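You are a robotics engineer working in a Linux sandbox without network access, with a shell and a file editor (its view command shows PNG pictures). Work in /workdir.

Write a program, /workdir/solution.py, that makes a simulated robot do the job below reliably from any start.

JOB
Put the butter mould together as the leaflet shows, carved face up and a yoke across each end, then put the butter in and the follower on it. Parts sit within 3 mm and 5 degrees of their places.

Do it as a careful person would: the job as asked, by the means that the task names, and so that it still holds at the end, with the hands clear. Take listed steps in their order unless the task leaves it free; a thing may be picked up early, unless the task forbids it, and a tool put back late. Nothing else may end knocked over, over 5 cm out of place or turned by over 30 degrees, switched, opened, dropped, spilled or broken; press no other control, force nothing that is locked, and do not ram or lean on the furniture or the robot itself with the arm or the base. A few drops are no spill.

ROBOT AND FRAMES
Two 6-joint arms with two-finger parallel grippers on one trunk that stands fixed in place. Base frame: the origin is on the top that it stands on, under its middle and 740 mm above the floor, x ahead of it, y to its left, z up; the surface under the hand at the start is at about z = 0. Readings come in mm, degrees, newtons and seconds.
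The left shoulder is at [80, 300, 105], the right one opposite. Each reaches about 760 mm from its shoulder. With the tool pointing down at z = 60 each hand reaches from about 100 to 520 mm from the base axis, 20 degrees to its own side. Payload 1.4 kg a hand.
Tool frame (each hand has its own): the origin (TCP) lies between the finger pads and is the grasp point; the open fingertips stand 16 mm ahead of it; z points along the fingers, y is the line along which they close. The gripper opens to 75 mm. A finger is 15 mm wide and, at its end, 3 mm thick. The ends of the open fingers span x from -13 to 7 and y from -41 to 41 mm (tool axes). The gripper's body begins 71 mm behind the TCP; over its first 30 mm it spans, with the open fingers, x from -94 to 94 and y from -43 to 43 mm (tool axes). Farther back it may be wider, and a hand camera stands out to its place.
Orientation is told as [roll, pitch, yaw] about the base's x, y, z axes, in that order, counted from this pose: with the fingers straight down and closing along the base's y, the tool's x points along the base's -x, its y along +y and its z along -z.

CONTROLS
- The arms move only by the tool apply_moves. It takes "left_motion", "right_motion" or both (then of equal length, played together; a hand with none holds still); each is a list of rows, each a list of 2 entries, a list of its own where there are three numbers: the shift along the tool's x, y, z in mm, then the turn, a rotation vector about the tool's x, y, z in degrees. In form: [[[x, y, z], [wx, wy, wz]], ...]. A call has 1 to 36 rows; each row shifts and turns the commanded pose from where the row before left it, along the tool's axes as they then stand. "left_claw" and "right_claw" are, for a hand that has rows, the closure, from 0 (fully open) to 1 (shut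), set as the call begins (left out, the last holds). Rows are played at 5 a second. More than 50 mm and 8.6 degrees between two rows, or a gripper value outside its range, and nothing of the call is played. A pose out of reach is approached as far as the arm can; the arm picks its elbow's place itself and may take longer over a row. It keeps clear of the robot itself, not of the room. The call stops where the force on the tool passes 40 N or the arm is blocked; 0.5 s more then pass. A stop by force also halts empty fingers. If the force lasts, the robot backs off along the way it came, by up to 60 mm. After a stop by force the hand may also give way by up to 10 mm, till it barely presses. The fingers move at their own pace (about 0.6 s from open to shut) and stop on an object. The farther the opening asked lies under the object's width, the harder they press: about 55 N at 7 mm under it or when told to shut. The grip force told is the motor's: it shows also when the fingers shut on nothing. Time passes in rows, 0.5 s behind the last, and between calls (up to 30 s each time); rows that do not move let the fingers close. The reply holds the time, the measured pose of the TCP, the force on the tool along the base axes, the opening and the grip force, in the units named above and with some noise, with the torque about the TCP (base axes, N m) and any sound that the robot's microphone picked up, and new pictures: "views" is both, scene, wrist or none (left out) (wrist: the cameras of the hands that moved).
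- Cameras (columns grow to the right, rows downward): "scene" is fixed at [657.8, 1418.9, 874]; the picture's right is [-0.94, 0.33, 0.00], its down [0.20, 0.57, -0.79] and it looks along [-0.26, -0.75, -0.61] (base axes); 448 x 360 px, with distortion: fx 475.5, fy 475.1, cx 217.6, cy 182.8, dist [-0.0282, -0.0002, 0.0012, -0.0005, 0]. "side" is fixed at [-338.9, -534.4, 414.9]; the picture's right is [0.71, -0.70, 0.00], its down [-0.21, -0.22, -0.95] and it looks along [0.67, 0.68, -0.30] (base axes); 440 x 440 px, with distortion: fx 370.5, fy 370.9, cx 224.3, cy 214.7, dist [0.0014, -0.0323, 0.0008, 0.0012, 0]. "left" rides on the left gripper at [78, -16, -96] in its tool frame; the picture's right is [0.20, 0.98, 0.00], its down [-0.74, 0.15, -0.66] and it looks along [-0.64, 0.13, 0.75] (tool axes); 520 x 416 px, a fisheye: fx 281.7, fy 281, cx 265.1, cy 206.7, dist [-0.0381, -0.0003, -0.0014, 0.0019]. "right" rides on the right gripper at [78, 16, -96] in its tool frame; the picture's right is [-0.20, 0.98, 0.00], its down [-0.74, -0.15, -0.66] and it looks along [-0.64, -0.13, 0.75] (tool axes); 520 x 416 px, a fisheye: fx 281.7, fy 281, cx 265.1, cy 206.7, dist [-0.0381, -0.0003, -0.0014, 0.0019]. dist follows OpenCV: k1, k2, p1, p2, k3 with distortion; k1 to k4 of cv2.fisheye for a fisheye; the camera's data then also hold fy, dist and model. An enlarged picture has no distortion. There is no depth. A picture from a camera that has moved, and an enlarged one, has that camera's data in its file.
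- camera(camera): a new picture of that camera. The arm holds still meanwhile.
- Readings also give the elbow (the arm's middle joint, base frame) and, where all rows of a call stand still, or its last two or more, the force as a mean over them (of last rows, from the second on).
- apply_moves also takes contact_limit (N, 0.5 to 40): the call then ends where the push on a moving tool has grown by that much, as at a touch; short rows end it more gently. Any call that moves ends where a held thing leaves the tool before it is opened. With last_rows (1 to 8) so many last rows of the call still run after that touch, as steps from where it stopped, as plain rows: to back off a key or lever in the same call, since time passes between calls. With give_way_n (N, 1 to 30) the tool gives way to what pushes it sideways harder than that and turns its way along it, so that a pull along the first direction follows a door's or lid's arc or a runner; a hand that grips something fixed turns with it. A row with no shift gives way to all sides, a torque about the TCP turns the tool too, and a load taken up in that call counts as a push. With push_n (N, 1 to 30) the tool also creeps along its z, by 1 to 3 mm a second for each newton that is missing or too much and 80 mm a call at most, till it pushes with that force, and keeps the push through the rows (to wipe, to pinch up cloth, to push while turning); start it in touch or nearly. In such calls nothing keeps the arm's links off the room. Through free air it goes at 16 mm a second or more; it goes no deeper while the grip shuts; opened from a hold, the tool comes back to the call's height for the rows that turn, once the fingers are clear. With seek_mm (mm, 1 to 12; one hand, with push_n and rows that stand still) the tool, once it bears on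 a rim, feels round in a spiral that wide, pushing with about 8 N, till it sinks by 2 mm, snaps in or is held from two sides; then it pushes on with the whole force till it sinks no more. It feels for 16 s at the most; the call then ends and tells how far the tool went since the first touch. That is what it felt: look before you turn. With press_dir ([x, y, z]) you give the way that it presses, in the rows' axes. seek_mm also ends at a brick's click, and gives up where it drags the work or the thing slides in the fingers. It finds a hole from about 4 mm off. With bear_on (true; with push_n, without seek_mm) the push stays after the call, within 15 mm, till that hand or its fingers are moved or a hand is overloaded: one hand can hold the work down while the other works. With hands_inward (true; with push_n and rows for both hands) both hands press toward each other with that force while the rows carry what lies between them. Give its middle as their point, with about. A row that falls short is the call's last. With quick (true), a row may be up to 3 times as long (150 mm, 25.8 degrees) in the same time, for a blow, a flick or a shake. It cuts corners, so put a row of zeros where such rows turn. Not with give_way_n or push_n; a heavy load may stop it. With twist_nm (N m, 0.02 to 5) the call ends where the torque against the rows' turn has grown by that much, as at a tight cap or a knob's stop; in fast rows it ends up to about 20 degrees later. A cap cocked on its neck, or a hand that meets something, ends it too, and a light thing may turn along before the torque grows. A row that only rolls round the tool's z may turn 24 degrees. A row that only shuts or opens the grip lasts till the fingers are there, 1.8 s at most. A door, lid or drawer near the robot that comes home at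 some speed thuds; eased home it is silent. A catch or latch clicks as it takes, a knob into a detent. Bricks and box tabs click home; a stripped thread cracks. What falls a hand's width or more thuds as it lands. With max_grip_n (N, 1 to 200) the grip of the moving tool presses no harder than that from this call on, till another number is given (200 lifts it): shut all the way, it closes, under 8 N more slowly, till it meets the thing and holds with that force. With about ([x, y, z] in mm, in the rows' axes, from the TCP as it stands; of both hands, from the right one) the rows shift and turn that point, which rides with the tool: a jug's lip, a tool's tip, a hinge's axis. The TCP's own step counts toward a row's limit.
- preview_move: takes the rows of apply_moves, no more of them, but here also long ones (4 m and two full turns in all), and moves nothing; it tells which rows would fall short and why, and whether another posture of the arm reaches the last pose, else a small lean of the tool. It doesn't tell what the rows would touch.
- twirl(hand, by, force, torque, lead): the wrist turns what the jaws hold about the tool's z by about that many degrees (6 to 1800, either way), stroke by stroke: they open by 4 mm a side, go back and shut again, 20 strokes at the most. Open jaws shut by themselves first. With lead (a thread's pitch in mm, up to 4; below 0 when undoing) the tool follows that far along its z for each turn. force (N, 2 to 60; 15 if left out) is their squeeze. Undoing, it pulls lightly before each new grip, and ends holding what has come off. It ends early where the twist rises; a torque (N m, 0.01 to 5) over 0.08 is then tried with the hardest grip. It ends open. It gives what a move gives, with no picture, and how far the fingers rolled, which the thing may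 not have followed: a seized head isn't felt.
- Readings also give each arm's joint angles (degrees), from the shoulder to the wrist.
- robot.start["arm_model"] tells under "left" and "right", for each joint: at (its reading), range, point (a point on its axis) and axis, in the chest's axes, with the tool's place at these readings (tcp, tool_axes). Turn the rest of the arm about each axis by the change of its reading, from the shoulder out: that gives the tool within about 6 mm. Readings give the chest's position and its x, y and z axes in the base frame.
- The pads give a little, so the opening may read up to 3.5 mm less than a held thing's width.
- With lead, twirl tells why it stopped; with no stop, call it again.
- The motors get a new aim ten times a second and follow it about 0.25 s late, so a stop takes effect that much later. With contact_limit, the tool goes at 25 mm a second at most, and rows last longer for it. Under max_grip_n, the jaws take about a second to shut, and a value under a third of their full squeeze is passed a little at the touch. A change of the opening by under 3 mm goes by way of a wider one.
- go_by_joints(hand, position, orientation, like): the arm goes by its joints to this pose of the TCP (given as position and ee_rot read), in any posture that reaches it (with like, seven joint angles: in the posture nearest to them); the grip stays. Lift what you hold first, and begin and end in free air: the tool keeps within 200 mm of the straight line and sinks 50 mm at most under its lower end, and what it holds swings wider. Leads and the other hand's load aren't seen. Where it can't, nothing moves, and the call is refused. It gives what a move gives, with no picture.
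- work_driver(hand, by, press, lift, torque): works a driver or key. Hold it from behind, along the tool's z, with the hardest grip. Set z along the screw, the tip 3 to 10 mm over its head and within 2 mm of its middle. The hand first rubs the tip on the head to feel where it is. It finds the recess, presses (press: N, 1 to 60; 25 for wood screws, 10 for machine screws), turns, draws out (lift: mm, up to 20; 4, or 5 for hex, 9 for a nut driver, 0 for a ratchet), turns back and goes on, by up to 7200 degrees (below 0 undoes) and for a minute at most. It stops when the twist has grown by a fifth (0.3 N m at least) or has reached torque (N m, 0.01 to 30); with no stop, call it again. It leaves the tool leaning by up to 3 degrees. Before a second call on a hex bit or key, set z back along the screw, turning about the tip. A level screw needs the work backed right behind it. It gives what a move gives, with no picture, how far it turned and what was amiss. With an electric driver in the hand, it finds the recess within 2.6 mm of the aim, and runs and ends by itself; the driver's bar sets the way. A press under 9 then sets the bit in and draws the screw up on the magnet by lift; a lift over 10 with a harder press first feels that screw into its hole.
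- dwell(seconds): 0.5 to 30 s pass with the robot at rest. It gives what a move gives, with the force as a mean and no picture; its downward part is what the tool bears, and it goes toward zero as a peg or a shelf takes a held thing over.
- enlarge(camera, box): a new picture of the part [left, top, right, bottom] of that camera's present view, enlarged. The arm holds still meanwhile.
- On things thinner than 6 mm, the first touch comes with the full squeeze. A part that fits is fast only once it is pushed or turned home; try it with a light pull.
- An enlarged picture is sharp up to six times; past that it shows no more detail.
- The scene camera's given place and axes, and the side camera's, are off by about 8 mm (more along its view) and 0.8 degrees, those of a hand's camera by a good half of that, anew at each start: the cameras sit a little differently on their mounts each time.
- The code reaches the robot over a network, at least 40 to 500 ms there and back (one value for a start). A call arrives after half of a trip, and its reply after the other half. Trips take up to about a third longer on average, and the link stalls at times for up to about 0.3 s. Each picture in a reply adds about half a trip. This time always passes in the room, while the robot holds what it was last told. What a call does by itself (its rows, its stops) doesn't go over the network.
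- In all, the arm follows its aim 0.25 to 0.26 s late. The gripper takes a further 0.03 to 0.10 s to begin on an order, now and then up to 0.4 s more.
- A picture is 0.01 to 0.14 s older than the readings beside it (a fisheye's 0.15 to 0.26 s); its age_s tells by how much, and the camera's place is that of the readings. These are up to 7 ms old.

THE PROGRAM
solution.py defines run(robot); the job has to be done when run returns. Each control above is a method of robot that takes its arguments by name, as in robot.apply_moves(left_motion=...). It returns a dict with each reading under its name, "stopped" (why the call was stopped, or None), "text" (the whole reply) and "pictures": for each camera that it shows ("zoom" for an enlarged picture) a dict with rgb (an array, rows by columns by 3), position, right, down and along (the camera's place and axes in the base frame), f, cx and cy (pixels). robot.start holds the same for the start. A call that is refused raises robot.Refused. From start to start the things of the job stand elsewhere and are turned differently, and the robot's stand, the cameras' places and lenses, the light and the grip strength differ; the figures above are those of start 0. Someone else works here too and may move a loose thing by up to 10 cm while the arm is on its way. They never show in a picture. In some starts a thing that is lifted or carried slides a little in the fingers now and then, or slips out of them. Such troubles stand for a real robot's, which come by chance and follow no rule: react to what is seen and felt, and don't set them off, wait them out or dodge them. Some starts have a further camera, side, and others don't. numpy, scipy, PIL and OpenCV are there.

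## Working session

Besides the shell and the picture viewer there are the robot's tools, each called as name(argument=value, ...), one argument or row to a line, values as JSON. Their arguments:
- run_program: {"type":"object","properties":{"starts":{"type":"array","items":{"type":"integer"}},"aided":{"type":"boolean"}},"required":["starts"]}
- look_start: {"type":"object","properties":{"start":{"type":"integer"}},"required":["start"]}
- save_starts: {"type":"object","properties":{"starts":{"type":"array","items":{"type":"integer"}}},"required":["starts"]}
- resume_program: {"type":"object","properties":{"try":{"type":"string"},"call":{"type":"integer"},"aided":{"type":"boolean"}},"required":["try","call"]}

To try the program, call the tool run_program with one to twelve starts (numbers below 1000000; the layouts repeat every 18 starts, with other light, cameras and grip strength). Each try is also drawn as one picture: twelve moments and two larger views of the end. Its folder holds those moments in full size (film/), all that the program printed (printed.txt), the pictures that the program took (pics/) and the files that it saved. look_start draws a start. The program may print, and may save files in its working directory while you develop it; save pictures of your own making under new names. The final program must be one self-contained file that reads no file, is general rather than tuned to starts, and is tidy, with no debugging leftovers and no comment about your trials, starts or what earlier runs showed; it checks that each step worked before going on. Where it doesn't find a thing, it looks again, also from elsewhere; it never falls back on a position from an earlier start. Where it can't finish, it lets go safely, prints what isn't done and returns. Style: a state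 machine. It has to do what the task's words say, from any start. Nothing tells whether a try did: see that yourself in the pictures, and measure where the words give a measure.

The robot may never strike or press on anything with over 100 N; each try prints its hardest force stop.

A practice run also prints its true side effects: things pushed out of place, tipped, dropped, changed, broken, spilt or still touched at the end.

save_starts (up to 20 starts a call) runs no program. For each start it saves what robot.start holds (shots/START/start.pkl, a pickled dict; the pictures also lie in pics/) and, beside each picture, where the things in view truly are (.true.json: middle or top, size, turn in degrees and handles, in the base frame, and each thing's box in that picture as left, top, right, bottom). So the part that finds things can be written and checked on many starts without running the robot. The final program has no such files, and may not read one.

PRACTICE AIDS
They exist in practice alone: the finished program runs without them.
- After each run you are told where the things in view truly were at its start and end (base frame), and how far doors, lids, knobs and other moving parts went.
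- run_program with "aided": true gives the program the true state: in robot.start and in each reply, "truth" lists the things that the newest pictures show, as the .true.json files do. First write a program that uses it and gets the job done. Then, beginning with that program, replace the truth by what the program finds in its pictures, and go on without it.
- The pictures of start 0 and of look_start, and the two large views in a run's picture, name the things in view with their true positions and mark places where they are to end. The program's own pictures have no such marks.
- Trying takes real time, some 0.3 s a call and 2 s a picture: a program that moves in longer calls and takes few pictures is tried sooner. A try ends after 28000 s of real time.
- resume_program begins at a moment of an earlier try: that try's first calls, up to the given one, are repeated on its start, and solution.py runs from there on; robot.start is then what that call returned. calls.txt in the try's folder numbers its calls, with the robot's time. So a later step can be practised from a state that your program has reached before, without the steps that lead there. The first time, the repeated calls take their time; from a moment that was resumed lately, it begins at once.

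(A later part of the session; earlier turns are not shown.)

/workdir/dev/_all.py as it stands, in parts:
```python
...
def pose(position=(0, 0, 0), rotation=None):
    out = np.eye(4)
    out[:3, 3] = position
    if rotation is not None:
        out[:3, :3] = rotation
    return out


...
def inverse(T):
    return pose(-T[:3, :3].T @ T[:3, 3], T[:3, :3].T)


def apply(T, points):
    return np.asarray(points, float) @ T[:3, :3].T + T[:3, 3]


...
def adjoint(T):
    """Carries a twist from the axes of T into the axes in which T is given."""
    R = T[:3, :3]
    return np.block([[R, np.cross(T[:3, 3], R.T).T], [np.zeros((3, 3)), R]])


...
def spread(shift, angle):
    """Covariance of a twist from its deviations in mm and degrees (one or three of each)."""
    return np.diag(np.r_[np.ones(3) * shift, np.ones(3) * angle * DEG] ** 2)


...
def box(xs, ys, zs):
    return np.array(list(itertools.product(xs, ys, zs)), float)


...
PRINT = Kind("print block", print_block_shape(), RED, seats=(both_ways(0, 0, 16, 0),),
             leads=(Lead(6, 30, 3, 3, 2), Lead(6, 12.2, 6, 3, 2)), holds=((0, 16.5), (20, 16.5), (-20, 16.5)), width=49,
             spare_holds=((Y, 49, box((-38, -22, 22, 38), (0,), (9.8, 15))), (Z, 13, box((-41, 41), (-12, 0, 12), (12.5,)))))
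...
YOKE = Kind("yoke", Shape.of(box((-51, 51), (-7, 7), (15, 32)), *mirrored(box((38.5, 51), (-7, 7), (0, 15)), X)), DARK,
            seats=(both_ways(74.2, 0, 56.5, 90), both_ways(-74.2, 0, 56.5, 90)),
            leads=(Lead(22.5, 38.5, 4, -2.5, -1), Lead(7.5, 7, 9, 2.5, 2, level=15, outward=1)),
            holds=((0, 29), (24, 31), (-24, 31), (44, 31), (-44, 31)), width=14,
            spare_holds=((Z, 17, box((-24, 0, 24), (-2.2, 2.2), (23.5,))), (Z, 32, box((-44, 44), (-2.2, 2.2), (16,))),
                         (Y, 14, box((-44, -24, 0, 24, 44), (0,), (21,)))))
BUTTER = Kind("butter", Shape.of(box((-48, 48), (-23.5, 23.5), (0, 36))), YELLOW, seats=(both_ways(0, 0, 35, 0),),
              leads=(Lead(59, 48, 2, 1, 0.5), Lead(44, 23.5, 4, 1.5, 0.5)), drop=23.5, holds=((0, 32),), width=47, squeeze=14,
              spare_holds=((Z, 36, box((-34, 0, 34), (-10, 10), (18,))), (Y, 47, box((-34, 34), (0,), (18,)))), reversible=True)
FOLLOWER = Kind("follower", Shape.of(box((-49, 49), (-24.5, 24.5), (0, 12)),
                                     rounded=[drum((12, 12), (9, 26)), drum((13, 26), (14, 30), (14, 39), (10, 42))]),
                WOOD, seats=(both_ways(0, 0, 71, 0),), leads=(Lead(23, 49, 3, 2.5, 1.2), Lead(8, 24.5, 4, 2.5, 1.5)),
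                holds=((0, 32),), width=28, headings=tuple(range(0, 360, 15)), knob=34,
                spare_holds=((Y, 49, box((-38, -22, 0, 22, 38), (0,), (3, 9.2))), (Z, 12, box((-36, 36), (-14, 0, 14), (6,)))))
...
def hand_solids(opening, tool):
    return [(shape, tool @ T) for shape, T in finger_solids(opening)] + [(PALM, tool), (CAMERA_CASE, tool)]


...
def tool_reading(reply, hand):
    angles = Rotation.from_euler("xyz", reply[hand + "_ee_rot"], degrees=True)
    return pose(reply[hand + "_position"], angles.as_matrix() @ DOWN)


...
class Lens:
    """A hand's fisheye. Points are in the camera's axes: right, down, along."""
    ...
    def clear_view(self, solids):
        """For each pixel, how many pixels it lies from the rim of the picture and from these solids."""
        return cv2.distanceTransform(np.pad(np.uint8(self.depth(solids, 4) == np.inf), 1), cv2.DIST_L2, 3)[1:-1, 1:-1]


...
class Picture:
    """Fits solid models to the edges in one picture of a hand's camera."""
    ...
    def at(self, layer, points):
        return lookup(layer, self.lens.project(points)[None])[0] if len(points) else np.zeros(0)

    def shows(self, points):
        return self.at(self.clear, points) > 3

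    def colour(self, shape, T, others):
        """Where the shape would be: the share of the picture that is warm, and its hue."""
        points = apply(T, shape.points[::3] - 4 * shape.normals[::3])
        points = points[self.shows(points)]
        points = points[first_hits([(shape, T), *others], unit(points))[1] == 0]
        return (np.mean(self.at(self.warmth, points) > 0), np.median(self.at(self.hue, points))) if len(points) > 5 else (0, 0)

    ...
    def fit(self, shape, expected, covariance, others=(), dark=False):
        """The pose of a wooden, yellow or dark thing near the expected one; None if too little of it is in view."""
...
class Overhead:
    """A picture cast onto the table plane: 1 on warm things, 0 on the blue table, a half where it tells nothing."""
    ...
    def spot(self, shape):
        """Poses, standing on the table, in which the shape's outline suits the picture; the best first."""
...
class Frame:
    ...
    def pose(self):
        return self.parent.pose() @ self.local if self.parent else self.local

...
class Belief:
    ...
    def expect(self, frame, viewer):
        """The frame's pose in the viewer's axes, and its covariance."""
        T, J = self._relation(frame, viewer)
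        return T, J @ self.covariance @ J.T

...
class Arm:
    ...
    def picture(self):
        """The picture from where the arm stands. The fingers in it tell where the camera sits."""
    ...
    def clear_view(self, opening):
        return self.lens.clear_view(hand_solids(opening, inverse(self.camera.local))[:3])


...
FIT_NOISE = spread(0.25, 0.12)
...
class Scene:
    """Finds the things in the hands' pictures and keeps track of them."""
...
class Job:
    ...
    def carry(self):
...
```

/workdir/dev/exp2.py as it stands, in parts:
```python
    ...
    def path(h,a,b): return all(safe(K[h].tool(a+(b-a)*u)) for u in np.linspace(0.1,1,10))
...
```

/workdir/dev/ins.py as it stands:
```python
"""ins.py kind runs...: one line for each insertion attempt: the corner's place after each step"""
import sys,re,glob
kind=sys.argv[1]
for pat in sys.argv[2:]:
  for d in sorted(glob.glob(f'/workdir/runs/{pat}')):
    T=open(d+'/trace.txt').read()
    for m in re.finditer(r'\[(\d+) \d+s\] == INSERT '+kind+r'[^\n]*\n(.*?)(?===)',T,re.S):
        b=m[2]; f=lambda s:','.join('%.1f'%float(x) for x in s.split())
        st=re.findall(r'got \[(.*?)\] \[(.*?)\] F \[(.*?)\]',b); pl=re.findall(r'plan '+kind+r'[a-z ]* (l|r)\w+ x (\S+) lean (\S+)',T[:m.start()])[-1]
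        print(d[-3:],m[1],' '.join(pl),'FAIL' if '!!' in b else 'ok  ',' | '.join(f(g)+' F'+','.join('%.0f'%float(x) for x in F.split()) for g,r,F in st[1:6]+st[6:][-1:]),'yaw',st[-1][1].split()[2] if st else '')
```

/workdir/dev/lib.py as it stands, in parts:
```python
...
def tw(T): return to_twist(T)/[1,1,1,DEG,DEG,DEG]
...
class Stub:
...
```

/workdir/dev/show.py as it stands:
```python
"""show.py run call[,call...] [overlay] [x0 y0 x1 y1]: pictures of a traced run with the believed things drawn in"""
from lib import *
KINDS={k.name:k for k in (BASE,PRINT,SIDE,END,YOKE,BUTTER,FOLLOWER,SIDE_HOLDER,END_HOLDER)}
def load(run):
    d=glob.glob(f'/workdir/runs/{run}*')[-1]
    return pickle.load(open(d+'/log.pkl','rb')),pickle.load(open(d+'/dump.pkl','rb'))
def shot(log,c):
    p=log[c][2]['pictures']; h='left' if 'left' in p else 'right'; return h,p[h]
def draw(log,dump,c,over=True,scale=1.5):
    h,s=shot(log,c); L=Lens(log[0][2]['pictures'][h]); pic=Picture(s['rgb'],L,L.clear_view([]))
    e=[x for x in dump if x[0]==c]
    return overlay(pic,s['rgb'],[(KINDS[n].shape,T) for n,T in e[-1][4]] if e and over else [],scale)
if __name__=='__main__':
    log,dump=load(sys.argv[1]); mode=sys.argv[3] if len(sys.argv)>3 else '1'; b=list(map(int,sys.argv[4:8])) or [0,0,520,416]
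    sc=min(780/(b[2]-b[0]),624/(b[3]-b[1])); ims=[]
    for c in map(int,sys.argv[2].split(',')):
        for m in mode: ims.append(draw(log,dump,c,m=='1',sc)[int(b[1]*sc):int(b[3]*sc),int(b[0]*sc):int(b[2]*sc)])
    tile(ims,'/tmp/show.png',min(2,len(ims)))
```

```bash
cd /workdir; grep -n "INSERT side\|INSPECT\|sits\|found\|FALLEN\|!!" runs/015_start214/trace.txt | head -60; python3 dev/ins.py side '01[1-5]*' | cut -c1-260
```

```text
1:[0 0s]   found side board holder [379.2 294.5  -0. ] 93 tilt 0
2:[0 0s]   found yoke [461.4 166.7  -0. ] 7 tilt 0
3:[0 0s]   found follower [ 387.7 -295.8    0.1] 137 tilt 0
5:[2 12s]   found base [315.7  49.1   0. ] 90 tilt 0
6:[2 12s]   found print block [148.6  85.7  -0. ] 56 tilt 0
7:[2 12s]   found yoke [439.1  -2.8  -0. ] -101 tilt 0
10:[4 22s]   found end board holder [203.7 -84.3  -0. ] 9 tilt 0
62:[46 180s]   FALLEN print block True 3 [264.3 218.7   9.5] up [-0.  0.  1.]
93:[69 295s] sits print block [-171.4  -50.6  -16.3    0.1   -0.1  -65.8] False
127:[95 344s] == INSPECT print block
129:[96 345s] sits print block [ 0.1  0.2 -0.6  0.1  0.  -0. ] True
159:[108 373s]   FALLEN side board True 3 [322.5 194.2  28.7] up [ 0. -1.  0.]
185:[131 499s] sits side board [145.8 -71.5  16.5 -89.9  -0.5   0.7] False
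211:[148 555s] == INSERT side board
234:[168 583s] == INSPECT side board
236:[169 584s] sits side board [ 0.3 -0.4  0.1  0.1  0.6  0.2] True
107 28 l 0 0 ok   -2.7,-3.6,7.1 F-2,1,6 | 2.0,-4.0,8.4 F2,-1,3 | 1.7,-3.6,8.2 F-1,2,10 | 2.1,0.2,7.8 F0,-3,0 | 1.4,1.3,3.8 F-1,0,-1 | 1.7,0.4,-0.8 F1,0,8 yaw 0.1
107 46 l 0 0 FAIL 1.0,-3.1,8.2 F-2,1,4 | 1.8,-3.4,7.6 F1,1,2 | 1.7,-3.4,7.5 F2,2,6 | 1.4,-2.7,8.0 F-3,-2,3 | 0.6,-2.3,8.7 F-0,2,7 | 0.5,-2.0,8.4 F2,0,16 yaw -0.3
107 56 l 0 0 FAIL -0.2,-1.9,7.2 F-2,1,4 | 0.4,-3.2,6.7 F2,2,3 | -0.0,-2.6,7.1 F2,2,4 | -0.1,-0.3,7.1 F-2,-1,2 | 0.4,-0.5,7.9 F-0,2,12 | 0.2,-0.1,7.4 F1,1,17 yaw -0.2
107 66 l 0 0 FAIL -0.8,-2.7,6.8 F-2,1,4 | 1.0,-3.0,6.9 F-0,2,2 | 0.3,-2.6,6.9 F1,1,3 | 0.3,-1.7,7.1 F-3,-1,3 | 0.3,-0.7,7.8 F1,2,10 | -0.4,0.0,7.5 F1,1,18 yaw -0.3
107 76 l 0 0 FAIL -1.8,-2.8,7.2 F-3,1,5 | 0.9,-3.5,6.6 F2,2,2 | -0.1,-3.4,7.3 F1,1,2 | 0.0,0.1,7.3 F-1,-2,3 | 0.4,-0.4,7.8 F3,2,8 | -0.2,0.2,7.4 F1,2,17 yaw -0.2
107 86 l 0 0 FAIL -1.3,-2.3,7.0 F-2,0,2 | 1.2,-2.6,7.2 F-0,1,2 | 1.4,-2.7,7.2 F-1,0,3 | 0.5,-1.7,7.4 F-4,-1,1 | -0.1,-0.9,8.0 F-0,1,9 | -0.8,-0.4,7.5 F2,2,15 yaw -0.3
107 106 l 0 14 FAIL -1.6,-2.0,7.5 F-1,0,3 | 0.4,-2.7,7.6 F-1,2,2 | 0.7,-3.0,7.2 F2,2,4 | 0.5,0.1,7.0 F-1,-2,-1 | 0.0,-0.1,8.0 F-1,0,11 | 0.2,0.0,7.4 F1,2,17 yaw -0.6
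107 116 l 0 14 FAIL -1.8,-2.6,6.6 F-1,1,4 | 0.9,-3.9,7.2 F1,2,0 | 1.3,-3.8,6.8 F0,2,6 | 0.6,0.3,7.1 F-2,-1,-0 | -0.9,-0.5,7.7 F3,3,8 | -0.9,-0.2,7.0 F3,3,17 yaw -0.6
107 126 l 0 14 FAIL -2.1,-2.8,5.8 F-3,0,4 | -0.8,-2.7,6.1 F2,2,1 | -1.2,-2.8,6.5 F4,3,4 | -0.8,0.8,6.8 F0,-1,3 | -2.1,-0.1,7.1 F2,0,8 | -1.9,0.0,6.6 F0,1,20 yaw -0.3
107 136 l 0 14 ok   -2.3,-2.5,6.1 F-0,2,6 | 0.7,-4.0,6.5 F1,2,2 | 0.0,-3.5,6.8 F3,2,2 | 0.4,0.0,7.4 F-2,-2,1 | -0.3,0.7,5.0 F-0,1,0 | 0.4,1.3,-2.6 F2,1,7 yaw -0.1
108 39 l 0 21 ok   -0.7,-4.3,6.5 F-2,2,5 | 0.5,-4.0,6.8 F2,-1,-0 | -0.7,-3.1,7.6 F2,1,6 | 1.4,-0.1,7.7 F-0,-3,-2 | 0.4,0.9,3.7 F-1,1,-0 | -0.6,0.1,-1.7 F4,-0,8 yaw 0.1
108 57 l 0 35 FAIL 0.2,-0.5,6.3 F1,2,6 | 0.8,-0.7,6.8 F1,2,-0 | 0.7,-0.8,7.1 F1,2,-0 | 0.2,-0.3,8.1 F-1,-1,-0 | -0.9,-2.1,8.7 F4,2,6 | -1.4,-1.5,8.0 F5,1,14 yaw -0.3
108 67 l 0 35 ok   -2.4,-3.3,6.7 F0,2,5 | -0.5,-6.9,8.4 F1,1,-1 | -1.0,-6.5,8.4 F-0,-0,1 | -0.4,-0.9,7.3 F1,-1,0 | -0.5,-0.6,4.7 F2,2,-1 | -3.6,-0.2,-2.1 F3,0,6 yaw 0.4
110 42 l 0 0 FAIL -0.5,-4.1,6.8 F-2,1,8 | 0.6,-5.3,7.1 F3,-0,4 | 0.8,-5.5,7.4 F3,-0,4 | 1.9,-0.6,8.5 F2,-2,3 | 0.3,-1.1,8.2 F-2,0,15 | 1.0,-0.7,8.3 F1,-0,17 yaw -0.3
110 52 l 0 0 ok   -1.5,-4.9,7.1 F-4,2,9 | 1.5,-5.3,7.4 F3,0,4 | 1.6,-5.3,8.5 F3,-1,3 | 3.0,-0.4,8.3 F0,-2,2 | 0.8,0.1,1.8 F-2,1,-0 | 1.4,-0.8,-0.9 F2,0,6 yaw -0.1
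110 70 l 0 0 FAIL -0.1,-2.7,7.3 F-1,1,4 | 0.1,-2.9,6.8 F2,2,3 | 0.7,-2.9,7.7 F4,2,3 | 0.1,0.7,7.8 F-0,-1,1 | 0.9,-0.7,8.6 F-2,-0,11 | 1.1,-0.9,8.3 F2,2,11 yaw 0.2
110 80 l 0 0 ok   -1.2,-1.2,7.4 F-0,-0,0 | 0.5,-1.0,6.6 F2,1,2 | 0.7,-2.1,7.4 F2,1,1 | -0.3,-0.4,8.2 F-1,-2,0 | -0.1,0.2,5.5 F1,1,-1 | 1.3,-0.0,-1.4 F-5,0,9 yaw -0.
111 27 l 0 7 ok   -1.0,-4.9,7.7 F-2,0,5 | 1.3,-4.1,8.6 F-0,0,2 | 0.8,-4.0,7.7 F-2,-0,6 | 1.1,-0.6,7.5 F-0,0,4 | -0.5,0.3,6.6 F1,0,0 | 0.6,1.2,-0.7 F1,0,4 yaw -0.2
111 45 l 0 7 ok   -1.7,-1.8,6.6 F0,1,1 | -0.3,-1.5,5.9 F1,-0,4 | -0.3,-2.2,6.5 F2,0,0 | -0.4,0.4,7.0 F2,-2,-1 | 0.5,0.6,3.2 F2,-0,-0 | 0.6,0.3,-1.2 F-2,1,6 yaw -0.
112 39 l 0 7 ok   -1.5,-1.2,7.1 F-1,0,2 | 1.1,-0.5,5.3 F-1,2,9 | 0.3,-0.9,5.7 F2,2,5 | 0.7,1.0,5.9 F-0,-2,2 | 0.5,1.2,5.5 F1,1,-1 | 0.8,2.3,-1.7 F1,0,9 yaw 0.1
112 57 l 0 14 ok   -3.3,-3.2,7.4 F-1,2,6 | -0.5,-3.1,6.2 F3,1,10 | -0.3,-3.1,6.8 F3,1,15 | 0.7,-1.4,7.3 F0,-2,1 | -0.4,0.9,4.8 F-0,0,-0 | -0.7,0.6,-0.4 F4,1,6 yaw -0.4
113 45 r 0 21 ok   -3.0,-4.2,5.5 F-2,1,5 | 0.1,-2.7,5.4 F0,-1,0 | -0.6,-3.6,5.7 F1,2,4 | 1.3,-3.0,6.3 F-1,-3,0 | -0.7,-2.9,7.0 F0,-1,14 | 0.3,-1.7,-2.4 F3,-2,7 yaw 0.1
113 64 r 0 35 ok   -2.2,0.2,5.5 F-0,1,4 | -0.3,-0.3,5.9 F-0,2,-2 | -0.8,-0.3,5.7 F2,4,3 | -1.2,-0.3,6.3 F-0,-1,-0 | -1.7,1.2,4.9 F0,-0,-1 | -0.9,2.7,-3.2 F2,2,8 yaw 0.1
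200 42 l 0 0 ok   0.1,-3.4,7.6 F-3,3,8 | 0.1,-2.8,7.9 F-4,1,4 | 0.2,-3.0,7.3 F-4,2,7 | 0.4,-3.3,7.1 F-5,2,6 | 0.9,-4.4,7.8 F2,0,4 | 0.3,1.1,0.3 F-1,0,7 yaw -0.2
200 67 l 0 0 ok   0.8,-3.3,7.8 F-4,0,6 | 0.8,-3.7,8.2 F-4,-0,3 | 1.0,-3.9,8.3 F-2,-0,3 | 0.9,-3.8,8.1 F-4,1,4 | 0.3,-2.4,8.4 F2,1,1 | -0.5,0.1,-1.0 F2,2,2 yaw -0.2
204 35 l 0 7 FAIL -2.3,-0.6,6.5 F-1,1,10 | -0.4,-0.6,5.7 F-2,2,6 | 0.1,-1.1,4.8 F-2,1,4 | 0.3,-1.8,4.3 F-2,3,3 | -0.6,-1.5,4.5 F2,4,8 | 1.3,3.4,2.2 F2,2,23 yaw -0.
204 52 l 0 7 FAIL -3.6,-1.4,8.0 F1,2,14 | -2.5,-2.1,7.4 F-4,3,6 | -1.9,-2.7,7.1 F-4,4,5 | 0.4,-4.1,7.2 F-4,2,4 | -0.3,-4.3,7.9 F3,3,11 | 0.5,-1.7,10.8 F2,1,19 yaw -0.
204 71 l 0 7 FAIL -0.7,-0.1,7.9 F-3,0,8 | 0.3,-0.9,6.2 F-3,4,8 | 0.2,-1.3,6.2 F-0,3,3 | 0.6,-1.7,5.9 F-0,4,2 | 0.2,-1.5,7.3 F1,4,11 | 1.9,2.0,3.9 F0,1,23 yaw -0.3
204 89 l 0 7 ok   -5.1,-0.8,7.7 F3,2,15 | -2.7,-0.1,6.1 F-2,3,4 | -2.5,-0.4,5.2 F-2,2,2 | -4.1,-1.8,5.9 F-0,1,4 | -2.5,-1.4,6.4 F3,2,12 | -0.2,2.0,0.6 F4,1,16 yaw 0.1
204 115 l 0 14 ok   -2.9,-4.3,7.7 F2,2,7 | -0.4,-3.7,7.6 F-2,-2,-2 | 0.2,-3.6,7.5 F-2,-1,-0 | 0.6,-3.4,7.3 F-2,1,1 | 0.3,-2.9,7.1 F-1,2,4 | -1.0,2.5,-0.2 F4,1,5 yaw -0.6
207 75 l 0 21 ok   -0.9,-3.3,7.1 F0,-0,-1 | 0.0,-4.4,7.2 F-3,-0,-0 | 0.6,-3.3,6.9 F-3,-1,0 | 1.1,-3.9,7.0 F-3,-1,-0 | -1.1,-2.0,7.9 F2,0,-2 | -0.2,0.1,-1.2 F3,1,-1 yaw -0.1
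209 167 l 0 0 FAIL -0.2,-7.8,8.8 F-2,1,8 | 1.1,-6.7,8.4 F-4,-0,6 | 1.1,-6.5,8.3 F-4,-1,6 | 1.0,-6.3,8.2 F-4,-0,7 | 1.9,-2.2,8.7 F2,0,6 | 1.9,0.1,9.4 F2,1,18 yaw -0.4
209 187 l 0 0 FAIL -4.2,-4.9,8.8 F5,2,17 | -4.1,-5.8,8.9 F-3,1,4 | -3.6,-4.6,8.4 F-3,0,7 | -1.4,-3.4,8.5 F-4,1,5 | -1.4,-3.3,8.5 F3,1,10 | -0.3,-3.5,11.5 F4,1,18 yaw -0.3
209 207 l 0 0 ok   1.2,-4.4,9.2 F-2,0,6 | 0.6,-4.3,8.2 F-3,0,7 | 0.5,-4.3,7.8 F-4,1,7 | 0.5,-4.3,7.9 F-3,1,5 | 2.0,-4.6,9.5 F2,1,7 | 1.7,-0.2,0.6 F-1,1,14 yaw 0.1
211 61 l 0 0 ok   0.2,-4.2,8.0 F-2,1,6 | 1.2,-3.4,8.0 F-3,1,3 | 1.2,-3.4,8.1 F-2,1,2 | 1.3,-3.3,8.0 F-3,1,5 | 0.8,-4.0,8.3 F2,-0,4 | 1.1,1.6,0.8 F-3,-0,5 yaw -0.2
210 80 l 58 90 FAIL -1.1,-0.8,4.7 F-2,1,5 | -1.3,-1.4,4.4 F-1,1,6 | 0.6,-3.1,3.9 F-2,1,2 | 2.9,-2.7,4.5 F-2,-2,3 | 0.6,-8.5,6.6 F1,3,1 | -2.0,1.9,4.6 F3,4,2 yaw -0.4
210 97 l 58 90 ok   -3.7,-0.7,4.7 F-0,-0,0 | 2.8,-5.3,6.8 F-1,3,0 | 2.2,-3.4,6.1 F-0,-1,-1 | 0.2,-4.5,7.1 F2,-2,4 | 0.9,-3.9,7.1 F0,-1,4 | -0.7,1.8,-3.4 F-1,2,3 yaw 0.1
212 77 l -30 90 ok   -1.8,-5.5,6.9 F-2,1,1 | 0.4,-3.7,6.1 F-4,1,3 | 0.7,-3.5,6.3 F-4,1,3 | 0.9,-3.7,6.4 F-5,1,5 | 0.7,-5.4,7.1 F2,-2,1 | -0.6,1.4,-1.4 F-1,2,4 yaw 0.1
213 71 r 0 7 ok   -1.6,-4.3,7.3 F-2,3,12 | 0.0,-3.4,7.4 F-4,1,4 | 0.9,-3.0,7.4 F-4,2,6 | 0.9,-3.3,7.7 F-4,1,4 | 1.1,-4.7,8.1 F2,-2,2 | 1.7,0.4,0.6 F-3,2,7 yaw -0.1
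214 148 l -30 90 ok   -3.8,-4.0,7.3 F-3,2,0 | 3.9,-2.3,7.0 F-3,2,0 | -0.7,-2.2,7.8 F1,-1,-1 | 1.0,-1.8,7.8 F-2,1,-1 | 2.7,-6.1,7.9 F3,-2,-2 | -1.3,2.5,0.8 F-4,1,4 yaw -0.1
```

```bash
cd /workdir; sed -n 205,240p runs/015_start214/trace.txt | cut -c1-170; echo; awk '/^\[167 .*INSERT/,/^\[187 .*INSERT/' runs/013_start209/trace.txt | cut -c1-170
```

```text
[144 544s]    grip (0, 200) w 11.5 N 58.7
[145 546s]    grip (75,) w 74.9 N 0.0
[146 547s]    glide err [ 2.1  0.8 -1.4] [0.1 0.  0.1] w 74.9
[146 547s] == CARRY side board
[148 555s]   track base True s3.0 q0.83 [ 0.3  4.1 -3.3  0.8 -0.1  0.2]
[148 555s]   track side board True s0.3 q0.83 [-0.1 -0.2  0.3  0.2 -0.2  0.2]
[148 555s] == INSERT side board
[149 558s]   track base True s1.4 q0.82 [-0.2 -0.3  0.1  0.5 -0.7  0.2]
[149 558s]   track side board True s1.7 q0.90 [ 1.7 -0.1 -1.7  0.6 -1.   0.3]
[150 562s]    settle want [-3.  -3.5 19. ] got [-5.2 -0.9 18.3] [9.9 1.9 0.2] F [-0.1 -0.2 -2. ]
[151 564s]    glide want [-3.  -3.5  6.5] got [-3.8 -4.   7.3] [10.1  1.4  0.2] F [-2.6  1.8  0.1]
[152 565s]    glide want [ 2.7 -3.   6.5] got [ 3.9 -2.3  7. ] [9.9 1.6 0. ] F [-2.9  1.7  0.1]
[153 566s]    glide want [ 1.2 -4.1  6.5] got [-0.7 -2.2  7.8] [9.6 2.1 0.3] F [ 0.9 -1.1 -1.3]
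[154 567s]    glide want [ 3.3 -5.   6.5] got [ 1.  -1.8  7.8] [9.6 2.  0.2] F [-1.7  1.2 -0.9]
[155 568s]    glide want [ 4.  -6.3  6.5] got [ 2.7 -6.1  7.9] [9.9 0.4 0.1] F [ 2.8 -1.9 -1.5]
[156 569s]    glide want [ 2.5 -4.1  6.5] got [ 1.5 -3.   8.1] [10.   0.3 -0.1] F [ 1.8 -1.6 -2.1]
[157 571s]    glide want [2.5 1.9 6.5] got [ 2.6 -0.8  8.9] [10.5  0.2 -0.4] F [-0.8 -1.8 -0.1]
[158 572s]    glide want [1.3 3.9 6.5] got [2.4 0.  9.4] [10.7  0.1 -0.4] F [ 1.7 -4.1 -2.2]
[159 573s]    glide want [0.2 5.4 6.5] got [2.6 0.9 9.9] [10.9 -0.1 -0.5] F [ 2.7 -2.9 -2.4]
[160 573s]    glide want [-1.1  6.2  6.5] got [ 2.   1.  10.2] [11.  -0.3 -0.5] F [ 3.4 -3.7 -2.2]
[161 576s]    glide want [-1.8  6.8  6.5] got [-0.2  2.3  7.4] [ 1.  -0.2  0.1] F [-2.3  1.1 -1.1]
[162 577s]    glide want [-0.9  7.1  6.5] got [0.8 3.2 6.8] [ 0.9 -0.2 -0.1] F [-2.9  0.3 -0.5]
[163 577s]    glide want [-0.8  6.4  6.5] got [0.3 3.  6.4] [ 0.8 -0.1 -0. ] F [-2.3  1.5 -0.5]
[164 578s]    glide want [-0.8  5.2  4.5] got [-0.1  2.3  6.2] [ 0.6 -0.1  0. ] F [-2.9  0.7  0.8]
[165 579s]    glide want [-0.4  1.6 -2.5] got [-1.3  2.5  0.8] [-0.4  0.4 -0.1] F [-3.5  1.2  4.5]
[165 579s] == RELEASE side board
[166 580s]    glide want [-1.3  2.5  0.8] got [-2.3  2.2  0.9] [-0.5  0.5 -0.1] F [ 2.1 -2.3 -1.6]
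[167 582s]    grip (26,) w 26.2 N 0.0
[168 583s]    glide err [1.2 0.5 3.1] [ 0.3 -0.3 -0.1] w 26.2
[168 583s] == INSPECT side board
[169 584s]   track side board True s1.3 q0.81 [ 2.4 -0.6 -0.8  0.2  1.9  0.1]
[169 584s] sits side board [ 0.3 -0.4  0.1  0.1  0.6  0.2] True
[169 584s] == SEARCH 
[169 584s] == FINISH side board

[167 1370s] == INSERT side board
[168 1373s]   track base True s1.4 q0.90 [-0.4 -1.3  0.7 -0.5  0.1 -0.2]
[168 1373s]   track side board True s4.8 q0.82 [ 1.6  0.5 -2.7  0.3 -0.4  0.1]
[169 1377s]    settle want [-3.  -3.5 19. ] got [-1.9 -9.6 20.5] [10.7  1.2  0.4] F [ 2.  -1.5 -2.1]
[170 1379s]    glide want [-3.  -3.5  6.5] got [-0.2 -7.8  8.8] [10.6  0.8  0.1] F [-1.7  0.8  7.7]
[171 1380s]    glide want [-0.2 -0.3  6.5] got [ 1.1 -6.7  8.4] [10.8  1.2  0.7] F [-3.6 -0.4  5.7]
[172 1382s]    glide want [0.5 1.3 6.5] got [ 1.1 -6.5  8.3] [11.   1.4  1. ] F [-4.3 -0.8  5.8]
[173 1382s]    glide want [1.3 2.3 6.5] got [ 1.  -6.3  8.2] [11.1  1.5  1.2] F [-4.1 -0.   7. ]
[174 1384s]    glide want [2.3 2.9 6.5] got [ 1.9 -2.2  8.7] [11.1  0.3 -0. ] F [1.7 0.1 5.7]
[175 1384s]    glide want [1.4 1.8 6.5] got [ 1.6 -2.7  9.2] [10.8  0.1 -0.6] F [1.7 1.7 8.5]
[176 1386s]    glide want [1.4 7.8 6.5] got [1.9 1.5 8.9] [11.4 -0.1 -0.5] F [ 1.6 -1.5  2.1]
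[177 1387s]    glide want [0.8 8.7 6.5] got [1.7 1.8 9.3] [11.4 -0.2 -0.4] F [ 2.1 -3.1  2. ]
[178 1388s]    glide want [0.5 8.6 6.5] got [1.7 1.8 9.3] [11.4 -0.2 -0.4] F [ 1.5 -2.6  1.2]
[179 1389s]    glide want [0.3 8.6 6.5] got [1.5 1.6 9.5] [11.5 -0.3 -0.4] F [ 1.9 -1.2  1.8]
[180 1392s]    glide want [0.2 8.5 6.5] got [ 1.3  0.1 10. ] [ 1.7  0.1 -0.4] F [-2.4 -0.  12. ]
[181 1392s]    glide want [0.6 8.7 6.5] got [ 1.3  0.6 10. ] [ 1.6  0.1 -0.2] F [-1.4 -0.  11.7]
[182 1393s]    glide want [0.9 8.7 6.5] got [1.5 0.9 9.8] [ 1.5  0.2 -0.1] F [-1.1  0.2  9.8]
[183 1394s]    glide want [0.9 7.5 4.5] got [1.8 0.6 9.1] [ 1.5  0.3 -0.3] F [-5.3 -0.8 19.4]
[184 1395s]    glide want [-0.2  3.1  3.7] got [1.9 0.1 9.4] [ 0.7 -0.1 -0.4] F [ 2.   0.8 17.5]
[184 1395s] !! Setback the side board did not go in
[184 1395s] == RECOVER side board
[185 1396s]    glide want [ 1.9  0.1 19.1] got [ 0.  -1.2 18.6] [ 0.7  0.2 -0.3] F [ 0.3 -0.4 -1.9]
[185 1396s] == CARRY side board
[187 1399s]   track base True s0.5 q0.83 [-0.   0.5 -0.1 -0.4 -0.1  0.2]
[187 1399s]   track side board True s1.4 q0.85 [ 1.6  0.3  2.5 -0.4 -1.2  0.3]
[187 1399s] == INSERT side board
```

```bash
cd /workdir/dev; timeout 100 python3 show.py 015_start214 149,169 01
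```

```text
(no output)
```

View /tmp/show.png

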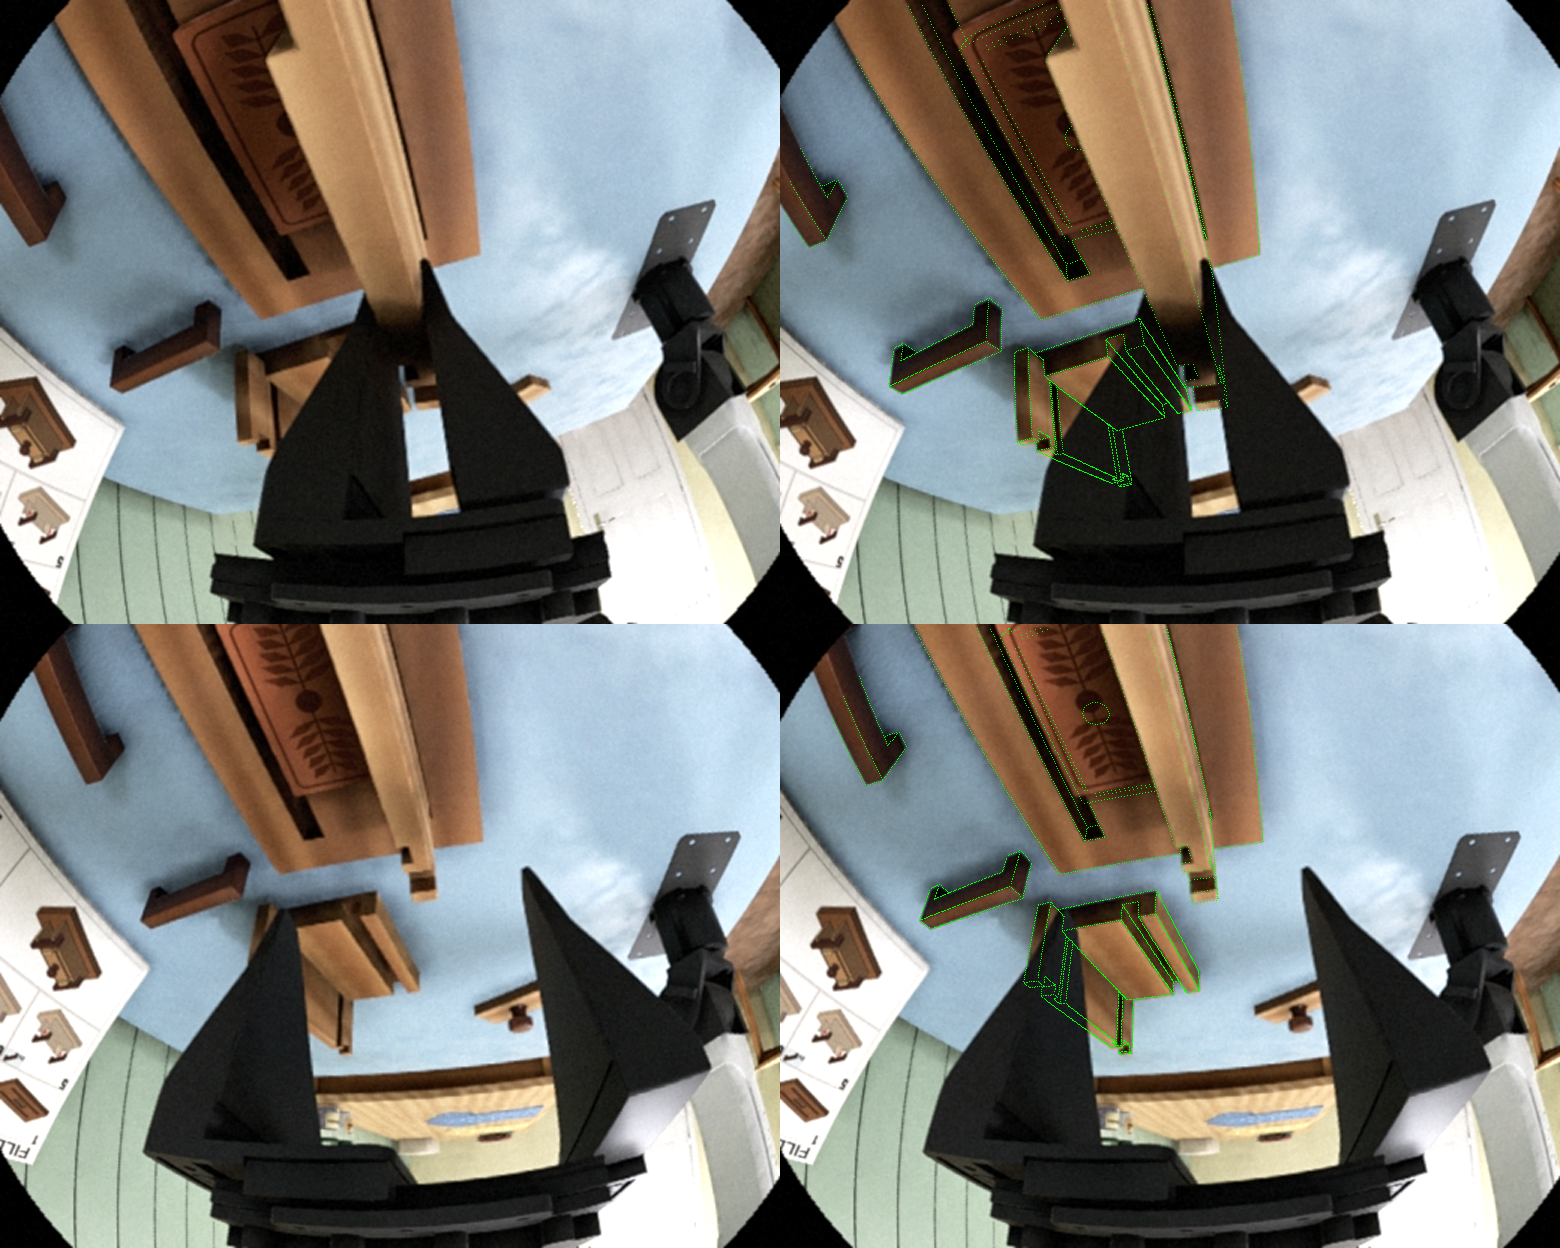

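```bash
cd /workdir/dev; cat > insp.py <<'E'
from show import *
import re
def corner_std(shape,C):
    return max(np.sqrt(np.linalg.eigvalsh(J@C@J.T).max()) for p in box(*zip(shape.low,shape.high)) for J in [np.hstack([np.eye(3),np.cross(p,np.eye(3))])])
res={}
for d in sorted(glob.glob('/workdir/runs/011*'))+['/workdir/runs/015_start214']:
    log,dump=load(os.path.basename(d)); T=open(d+'/trace.txt').read()
    for m in re.finditer(r'\[(\d+) \d+s\] == INSPECT ([a-z ]+)\n',T):
        c=int(m[1])+1; e=[x for x in dump if x[0]==c]
        if not e: continue
        h,s=shot(log,c); L=Lens(log[0][2]['pictures'][h]); st=log[0][2]['pictures'][h]
        cam=inverse(tool_reading(log[0][2],h))@pose(st['position'],np.column_stack([st[w] for w in('right','down','along')]))
        pic=Picture(s['rgb'],L,L.clear_view(hand_solids(75,inverse(cam))[:3])); items=e[-1][4]; B=items[0][1]; k=KINDS[m[2]]
        cand=[(np.linalg.norm(tw(inverse(B@g)@P)),i,B@g) for i,(n,P) in enumerate(items) if n==m[2] for gs in k.seats for g in gs]
        cand=[x for x in cand if x[0]<8]; _,i,G=max(cand,key=lambda x:x[0]) if cand else (0,None,None)
        if i is None: continue
        others=[(KINDS[n].shape,P) for j,(n,P) in enumerate(items) if j!=i]; P0=spread(2,2)
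        f=pic.fit(k.shape,G,1.5*P0+spread(.7,.3),others)
        if not f: res.setdefault(m[2],[]).append('none'); continue
        I=np.linalg.inv(np.eye(6)+f.information@FIT_NOISE)@f.information; C=np.linalg.inv(np.linalg.inv(P0)+I)
        E=inverse(G)@f.pose
        res.setdefault(m[2],[]).append('q%.2f sd%.1f off%.1f'%(f.quality,corner_std(k.shape,C),np.linalg.norm(apply(E,k.shape.corners)-k.shape.corners,axis=1).max()))
for k,v in res.items(): print(k,' | '.join(v))
E
timeout 500 python3 insp.py
```

```text
print block q1.00 sd2.1 off2.2 | q0.97 sd2.2 off2.0 | q1.00 sd2.2 off2.3 | q0.98 sd2.3 off2.7 | q1.00 sd2.3 off2.4 | q1.00 sd2.2 off2.1 | q1.00 sd2.1 off2.6
side board q0.78 sd2.5 off1.3 | q0.88 sd2.0 off1.7 | q0.82 sd2.5 off1.4 | q0.90 sd2.4 off1.7 | q0.86 sd2.7 off1.4 | q0.83 sd2.6 off1.2 | q0.86 sd2.6 off0.5 | q0.76 sd2.4 off0.8 | q0.86 sd2.7 off1.9 | q0.88 sd2.3 off0.9 | q0.90 sd2.5 off1.0 | q0.89 sd2.1 off7.0 | q0.81 sd3.1 off7.3
end board q0.83 sd2.0 off1.8 | q0.84 sd2.0 off2.7 | q0.82 sd2.0 off2.8 | q0.77 sd1.9 off2.6 | q0.82 sd2.1 off1.7 | q0.80 sd2.0 off5.5 | q0.87 sd2.0 off1.4 | q0.87 sd2.2 off2.1 | q0.81 sd2.0 off1.9 | q0.86 sd2.0 off1.5 | q0.77 sd2.0 off1.0 | q0.77 sd2.1 off1.6
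yoke q0.83 sd2.2 off1.1 | q0.90 sd2.4 off4.6 | q0.79 sd2.1 off2.2 | q0.77 sd2.0 off2.3 | q0.82 sd2.3 off2.8 | q0.91 sd2.5 off4.3 | q0.83 sd2.1 off1.2 | q0.87 sd2.1 off1.1 | q0.89 sd2.2 off4.3 | q0.94 sd2.5 off2.5 | q0.82 sd2.2 off2.2 | q0.94 sd2.6 off3.3
butter q0.97 sd2.4 off5.2 | q0.97 sd2.0 off4.5 | q0.83 sd2.5 off3.7 | q0.99 sd2.3 off2.9 | q0.91 sd2.5 off4.0 | q0.97 sd2.3 off9.0
follower q0.93 sd2.0 off0.8 | q0.79 sd2.0 off2.1 | q0.94 sd1.9 off1.5 | q0.94 sd2.1 off4.4 | q0.97 sd2.0 off3.6 | q0.87 sd2.3 off5.9
```

```bash
cd /workdir/dev; cat > hue1.py <<'E'
from show import *
log,dump=load('015_start214'); S=Scene(Stub(log[0][2]))
arm=S.arms[1]; pic=arm.picture(); cam=arm.camera.pose(); ov=Overhead(pic,cam,[])
for k in (PRINT,FOLLOWER,BUTTER):
    for T in ov.spot(k.shape)[:3]:
        lying = spread([8, 8, 5], [7, 7, 6]) if k is BUTTER else spread([8, 8, 0.3], [0.2, 0.2, 6])
        viewing = S.belief.expect(S.belief.ground, arm.camera)[1]; carry=adjoint(inverse(T))
        f=pic.fit(k.shape,inverse(cam)@T,lying+carry@viewing@carry.T,[])
        print(k.name,T[:2,3],pic.colour(k.shape,inverse(cam)@T,[]),f and f.quality, f and pic.colour(k.shape,f.pose,[]))
cv2.imwrite('/tmp/show.png',cv2.resize(log[0][2]['pictures']['right']['rgb'][...,::-1],None,fx=1.5,fy=1.5))
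E
timeout 100 python3 hue1.py
```

```text
follower [ 389.26 -293.5 ] (np.float64(0.9640287769784173), np.float32(-0.20293292)) 0.8397435897435898 (np.float64(0.9928057553956835), np.float32(-0.21834375))
follower [ 389.28 -294.14] (np.float64(0.9568345323741008), np.float32(-0.19629627)) 0.7948717948717948 (np.float64(0.9928057553956835), np.float32(-0.21977544))
butter [ 388.6  -293.97] (np.float64(0.9873417721518988), np.float32(-0.22953448)) 0.8225352112676056 (np.float64(0.9873417721518988), np.float32(-0.21741128))
butter [ 388.24 -294.15] (np.float64(0.9746835443037974), np.float32(-0.22645567)) 0.8225352112676056 (np.float64(0.9873417721518988), np.float32(-0.21741128))
butter [ 388.64 -293.51] (np.float64(0.9936708860759493), np.float32(-0.23076108)) 0.8202247191011236 (np.float64(0.9936708860759493), np.float32(-0.21477298))
```

View /tmp/show.png

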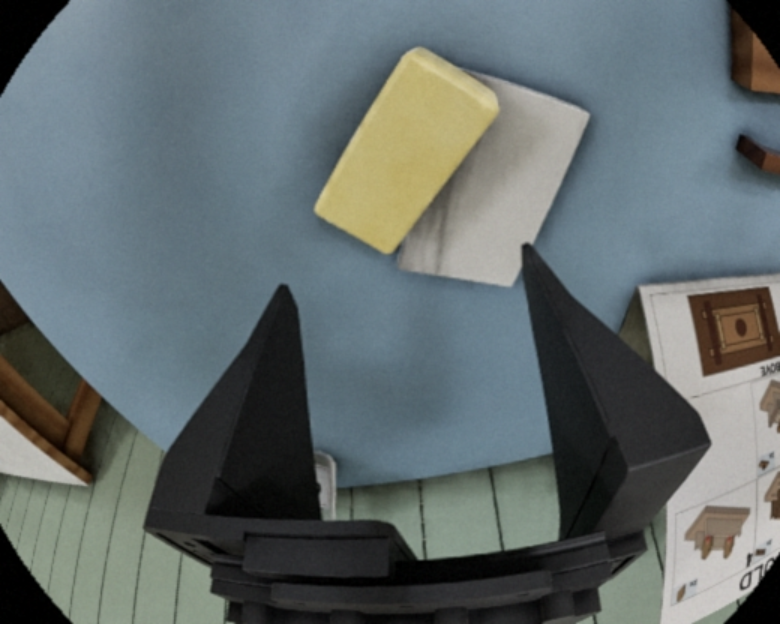

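```bash
cd /workdir/dev; cat > hue2.py <<'E'
from show import *
res={}; kn=[]
for d in sorted(glob.glob('/workdir/runs/01[0123]*')):
    try: log,dump=load(os.path.basename(d))
    except Exception as e: continue
    r={}
    for c,h,_,_,items in dump[:14]:
        s=log[c][2]['pictures'].get(h)
        if s is None: continue
        st=log[0][2]['pictures'][h]; L=Lens(st)
        cam=inverse(tool_reading(log[0][2],h))@pose(st['position'],np.column_stack([st[w] for w in('right','down','along')]))
        pic=Picture(s['rgb'],L,L.clear_view(hand_solids(log[c][2][h+'_grip_width'],inverse(cam))[:3]))
        for i,(n,T) in enumerate(items):
            k=KINDS[n]
            if k not in(PRINT,FOLLOWER,BUTTER,YOKE) or np.linalg.norm(T[:3,3])>450 or pic.shows(apply(T,k.shape.points)).mean()<.7: continue
            others=[(KINDS[m].shape,P) for j,(m,P) in enumerate(items) if j!=i]
            w,hu=pic.colour(k.shape,T,others)
            if w>.8:
                r.setdefault(n,[]).append(hu)
                knob=apply(T,[34*Z if k is FOLLOWER else 10*Z]); plate=pic.at(pic.darkness,apply(T,box((-35,35),(-12,12),(6,))))
                kn.append((n,pic.at(pic.darkness,knob)[0]-np.median(plate),pic.at(pic.hue,knob)[0]))
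    print(d[-3:],' '.join('%s %.2f..%.2f'%(n[:5],min(v),max(v)) for n,v in sorted(r.items())))
for n in('follower','butter','print block'): print(n,np.percentile([x[1] for x in kn if x[0]==n],[0,2,10,50,90,98,100]),np.percentile([x[2] for x in kn if x[0]==n],[0,2,10,50,90,98,100]))
E
timeout 550 python3 hue2.py
```

```text
100 follo -0.03..-0.02 print 0.22..0.22 yoke 0.23..0.23
101 print 0.21..0.23
102 print 0.24..0.24 yoke 0.13..0.17
103 follo 0.02..0.02 yoke 0.20..0.20
104 
105 
106 butte -0.24..-0.24 follo -0.01..-0.01 print 0.25..0.26 yoke 0.13..0.24
107 follo -0.03..-0.01 print 0.22..0.27 yoke 0.22..0.28
108 butte -0.13..-0.13 print 0.23..0.25 yoke 0.14..0.19
109 butte -0.25..-0.25 follo -0.01..-0.00 print 0.21..0.24 yoke 0.11..0.28
110 butte -0.27..-0.25 follo -0.04..-0.02 print 0.15..0.25 yoke 0.13..0.25
111 print 0.22..0.27 yoke 0.15..0.22
112 butte -0.22..-0.11 follo -0.01..-0.01 print 0.21..0.22 yoke 0.18..0.22
113 butte -0.18..-0.18 follo -0.01..-0.01 print 0.22..0.28 yoke 0.20..0.26
200 butte -0.29..-0.28 follo -0.04..-0.03 print 0.18..0.24 yoke 0.13..0.26
201 butte -0.25..-0.25 print 0.23..0.25 yoke 0.17..0.27
202 butte -0.27..-0.23 print 0.22..0.23 yoke 0.18..0.25
203 follo -0.04..0.00 print 0.19..0.25 yoke 0.17..0.19
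204 butte -0.21..-0.21 follo -0.02..0.01 print 0.23..0.25 yoke 0.20..0.29
205 butte -0.20..-0.20 follo -0.04..-0.03 print 0.22..0.24 yoke 0.15..0.21
206 butte -0.26..-0.26 follo -0.04..-0.02 print 0.24..0.26 yoke 0.15..0.23
207 butte -0.23..-0.23 print 0.22..0.25 yoke 0.14..0.23
208 butte -0.22..-0.18 follo -0.02..-0.01 yoke 0.13..0.28
209 butte -0.15..-0.15 follo -0.02..-0.01 print 0.22..0.24 yoke 0.19..0.22
follower [-0.01 -0.01  0.04  0.17  0.21  0.25  0.26] [0.13 0.14 0.15 0.2  0.25 0.26 0.28]
butter [-0.19 -0.18 -0.09 -0.05 -0.    0.    0.01] [-0.38 -0.37 -0.34 -0.25 -0.15 -0.1  -0.09]
print block [-0.15 -0.1  -0.05  0.02  0.13  0.16  0.24] [-0.06  0.1   0.2   0.24  0.33  0.38  0.42]
```

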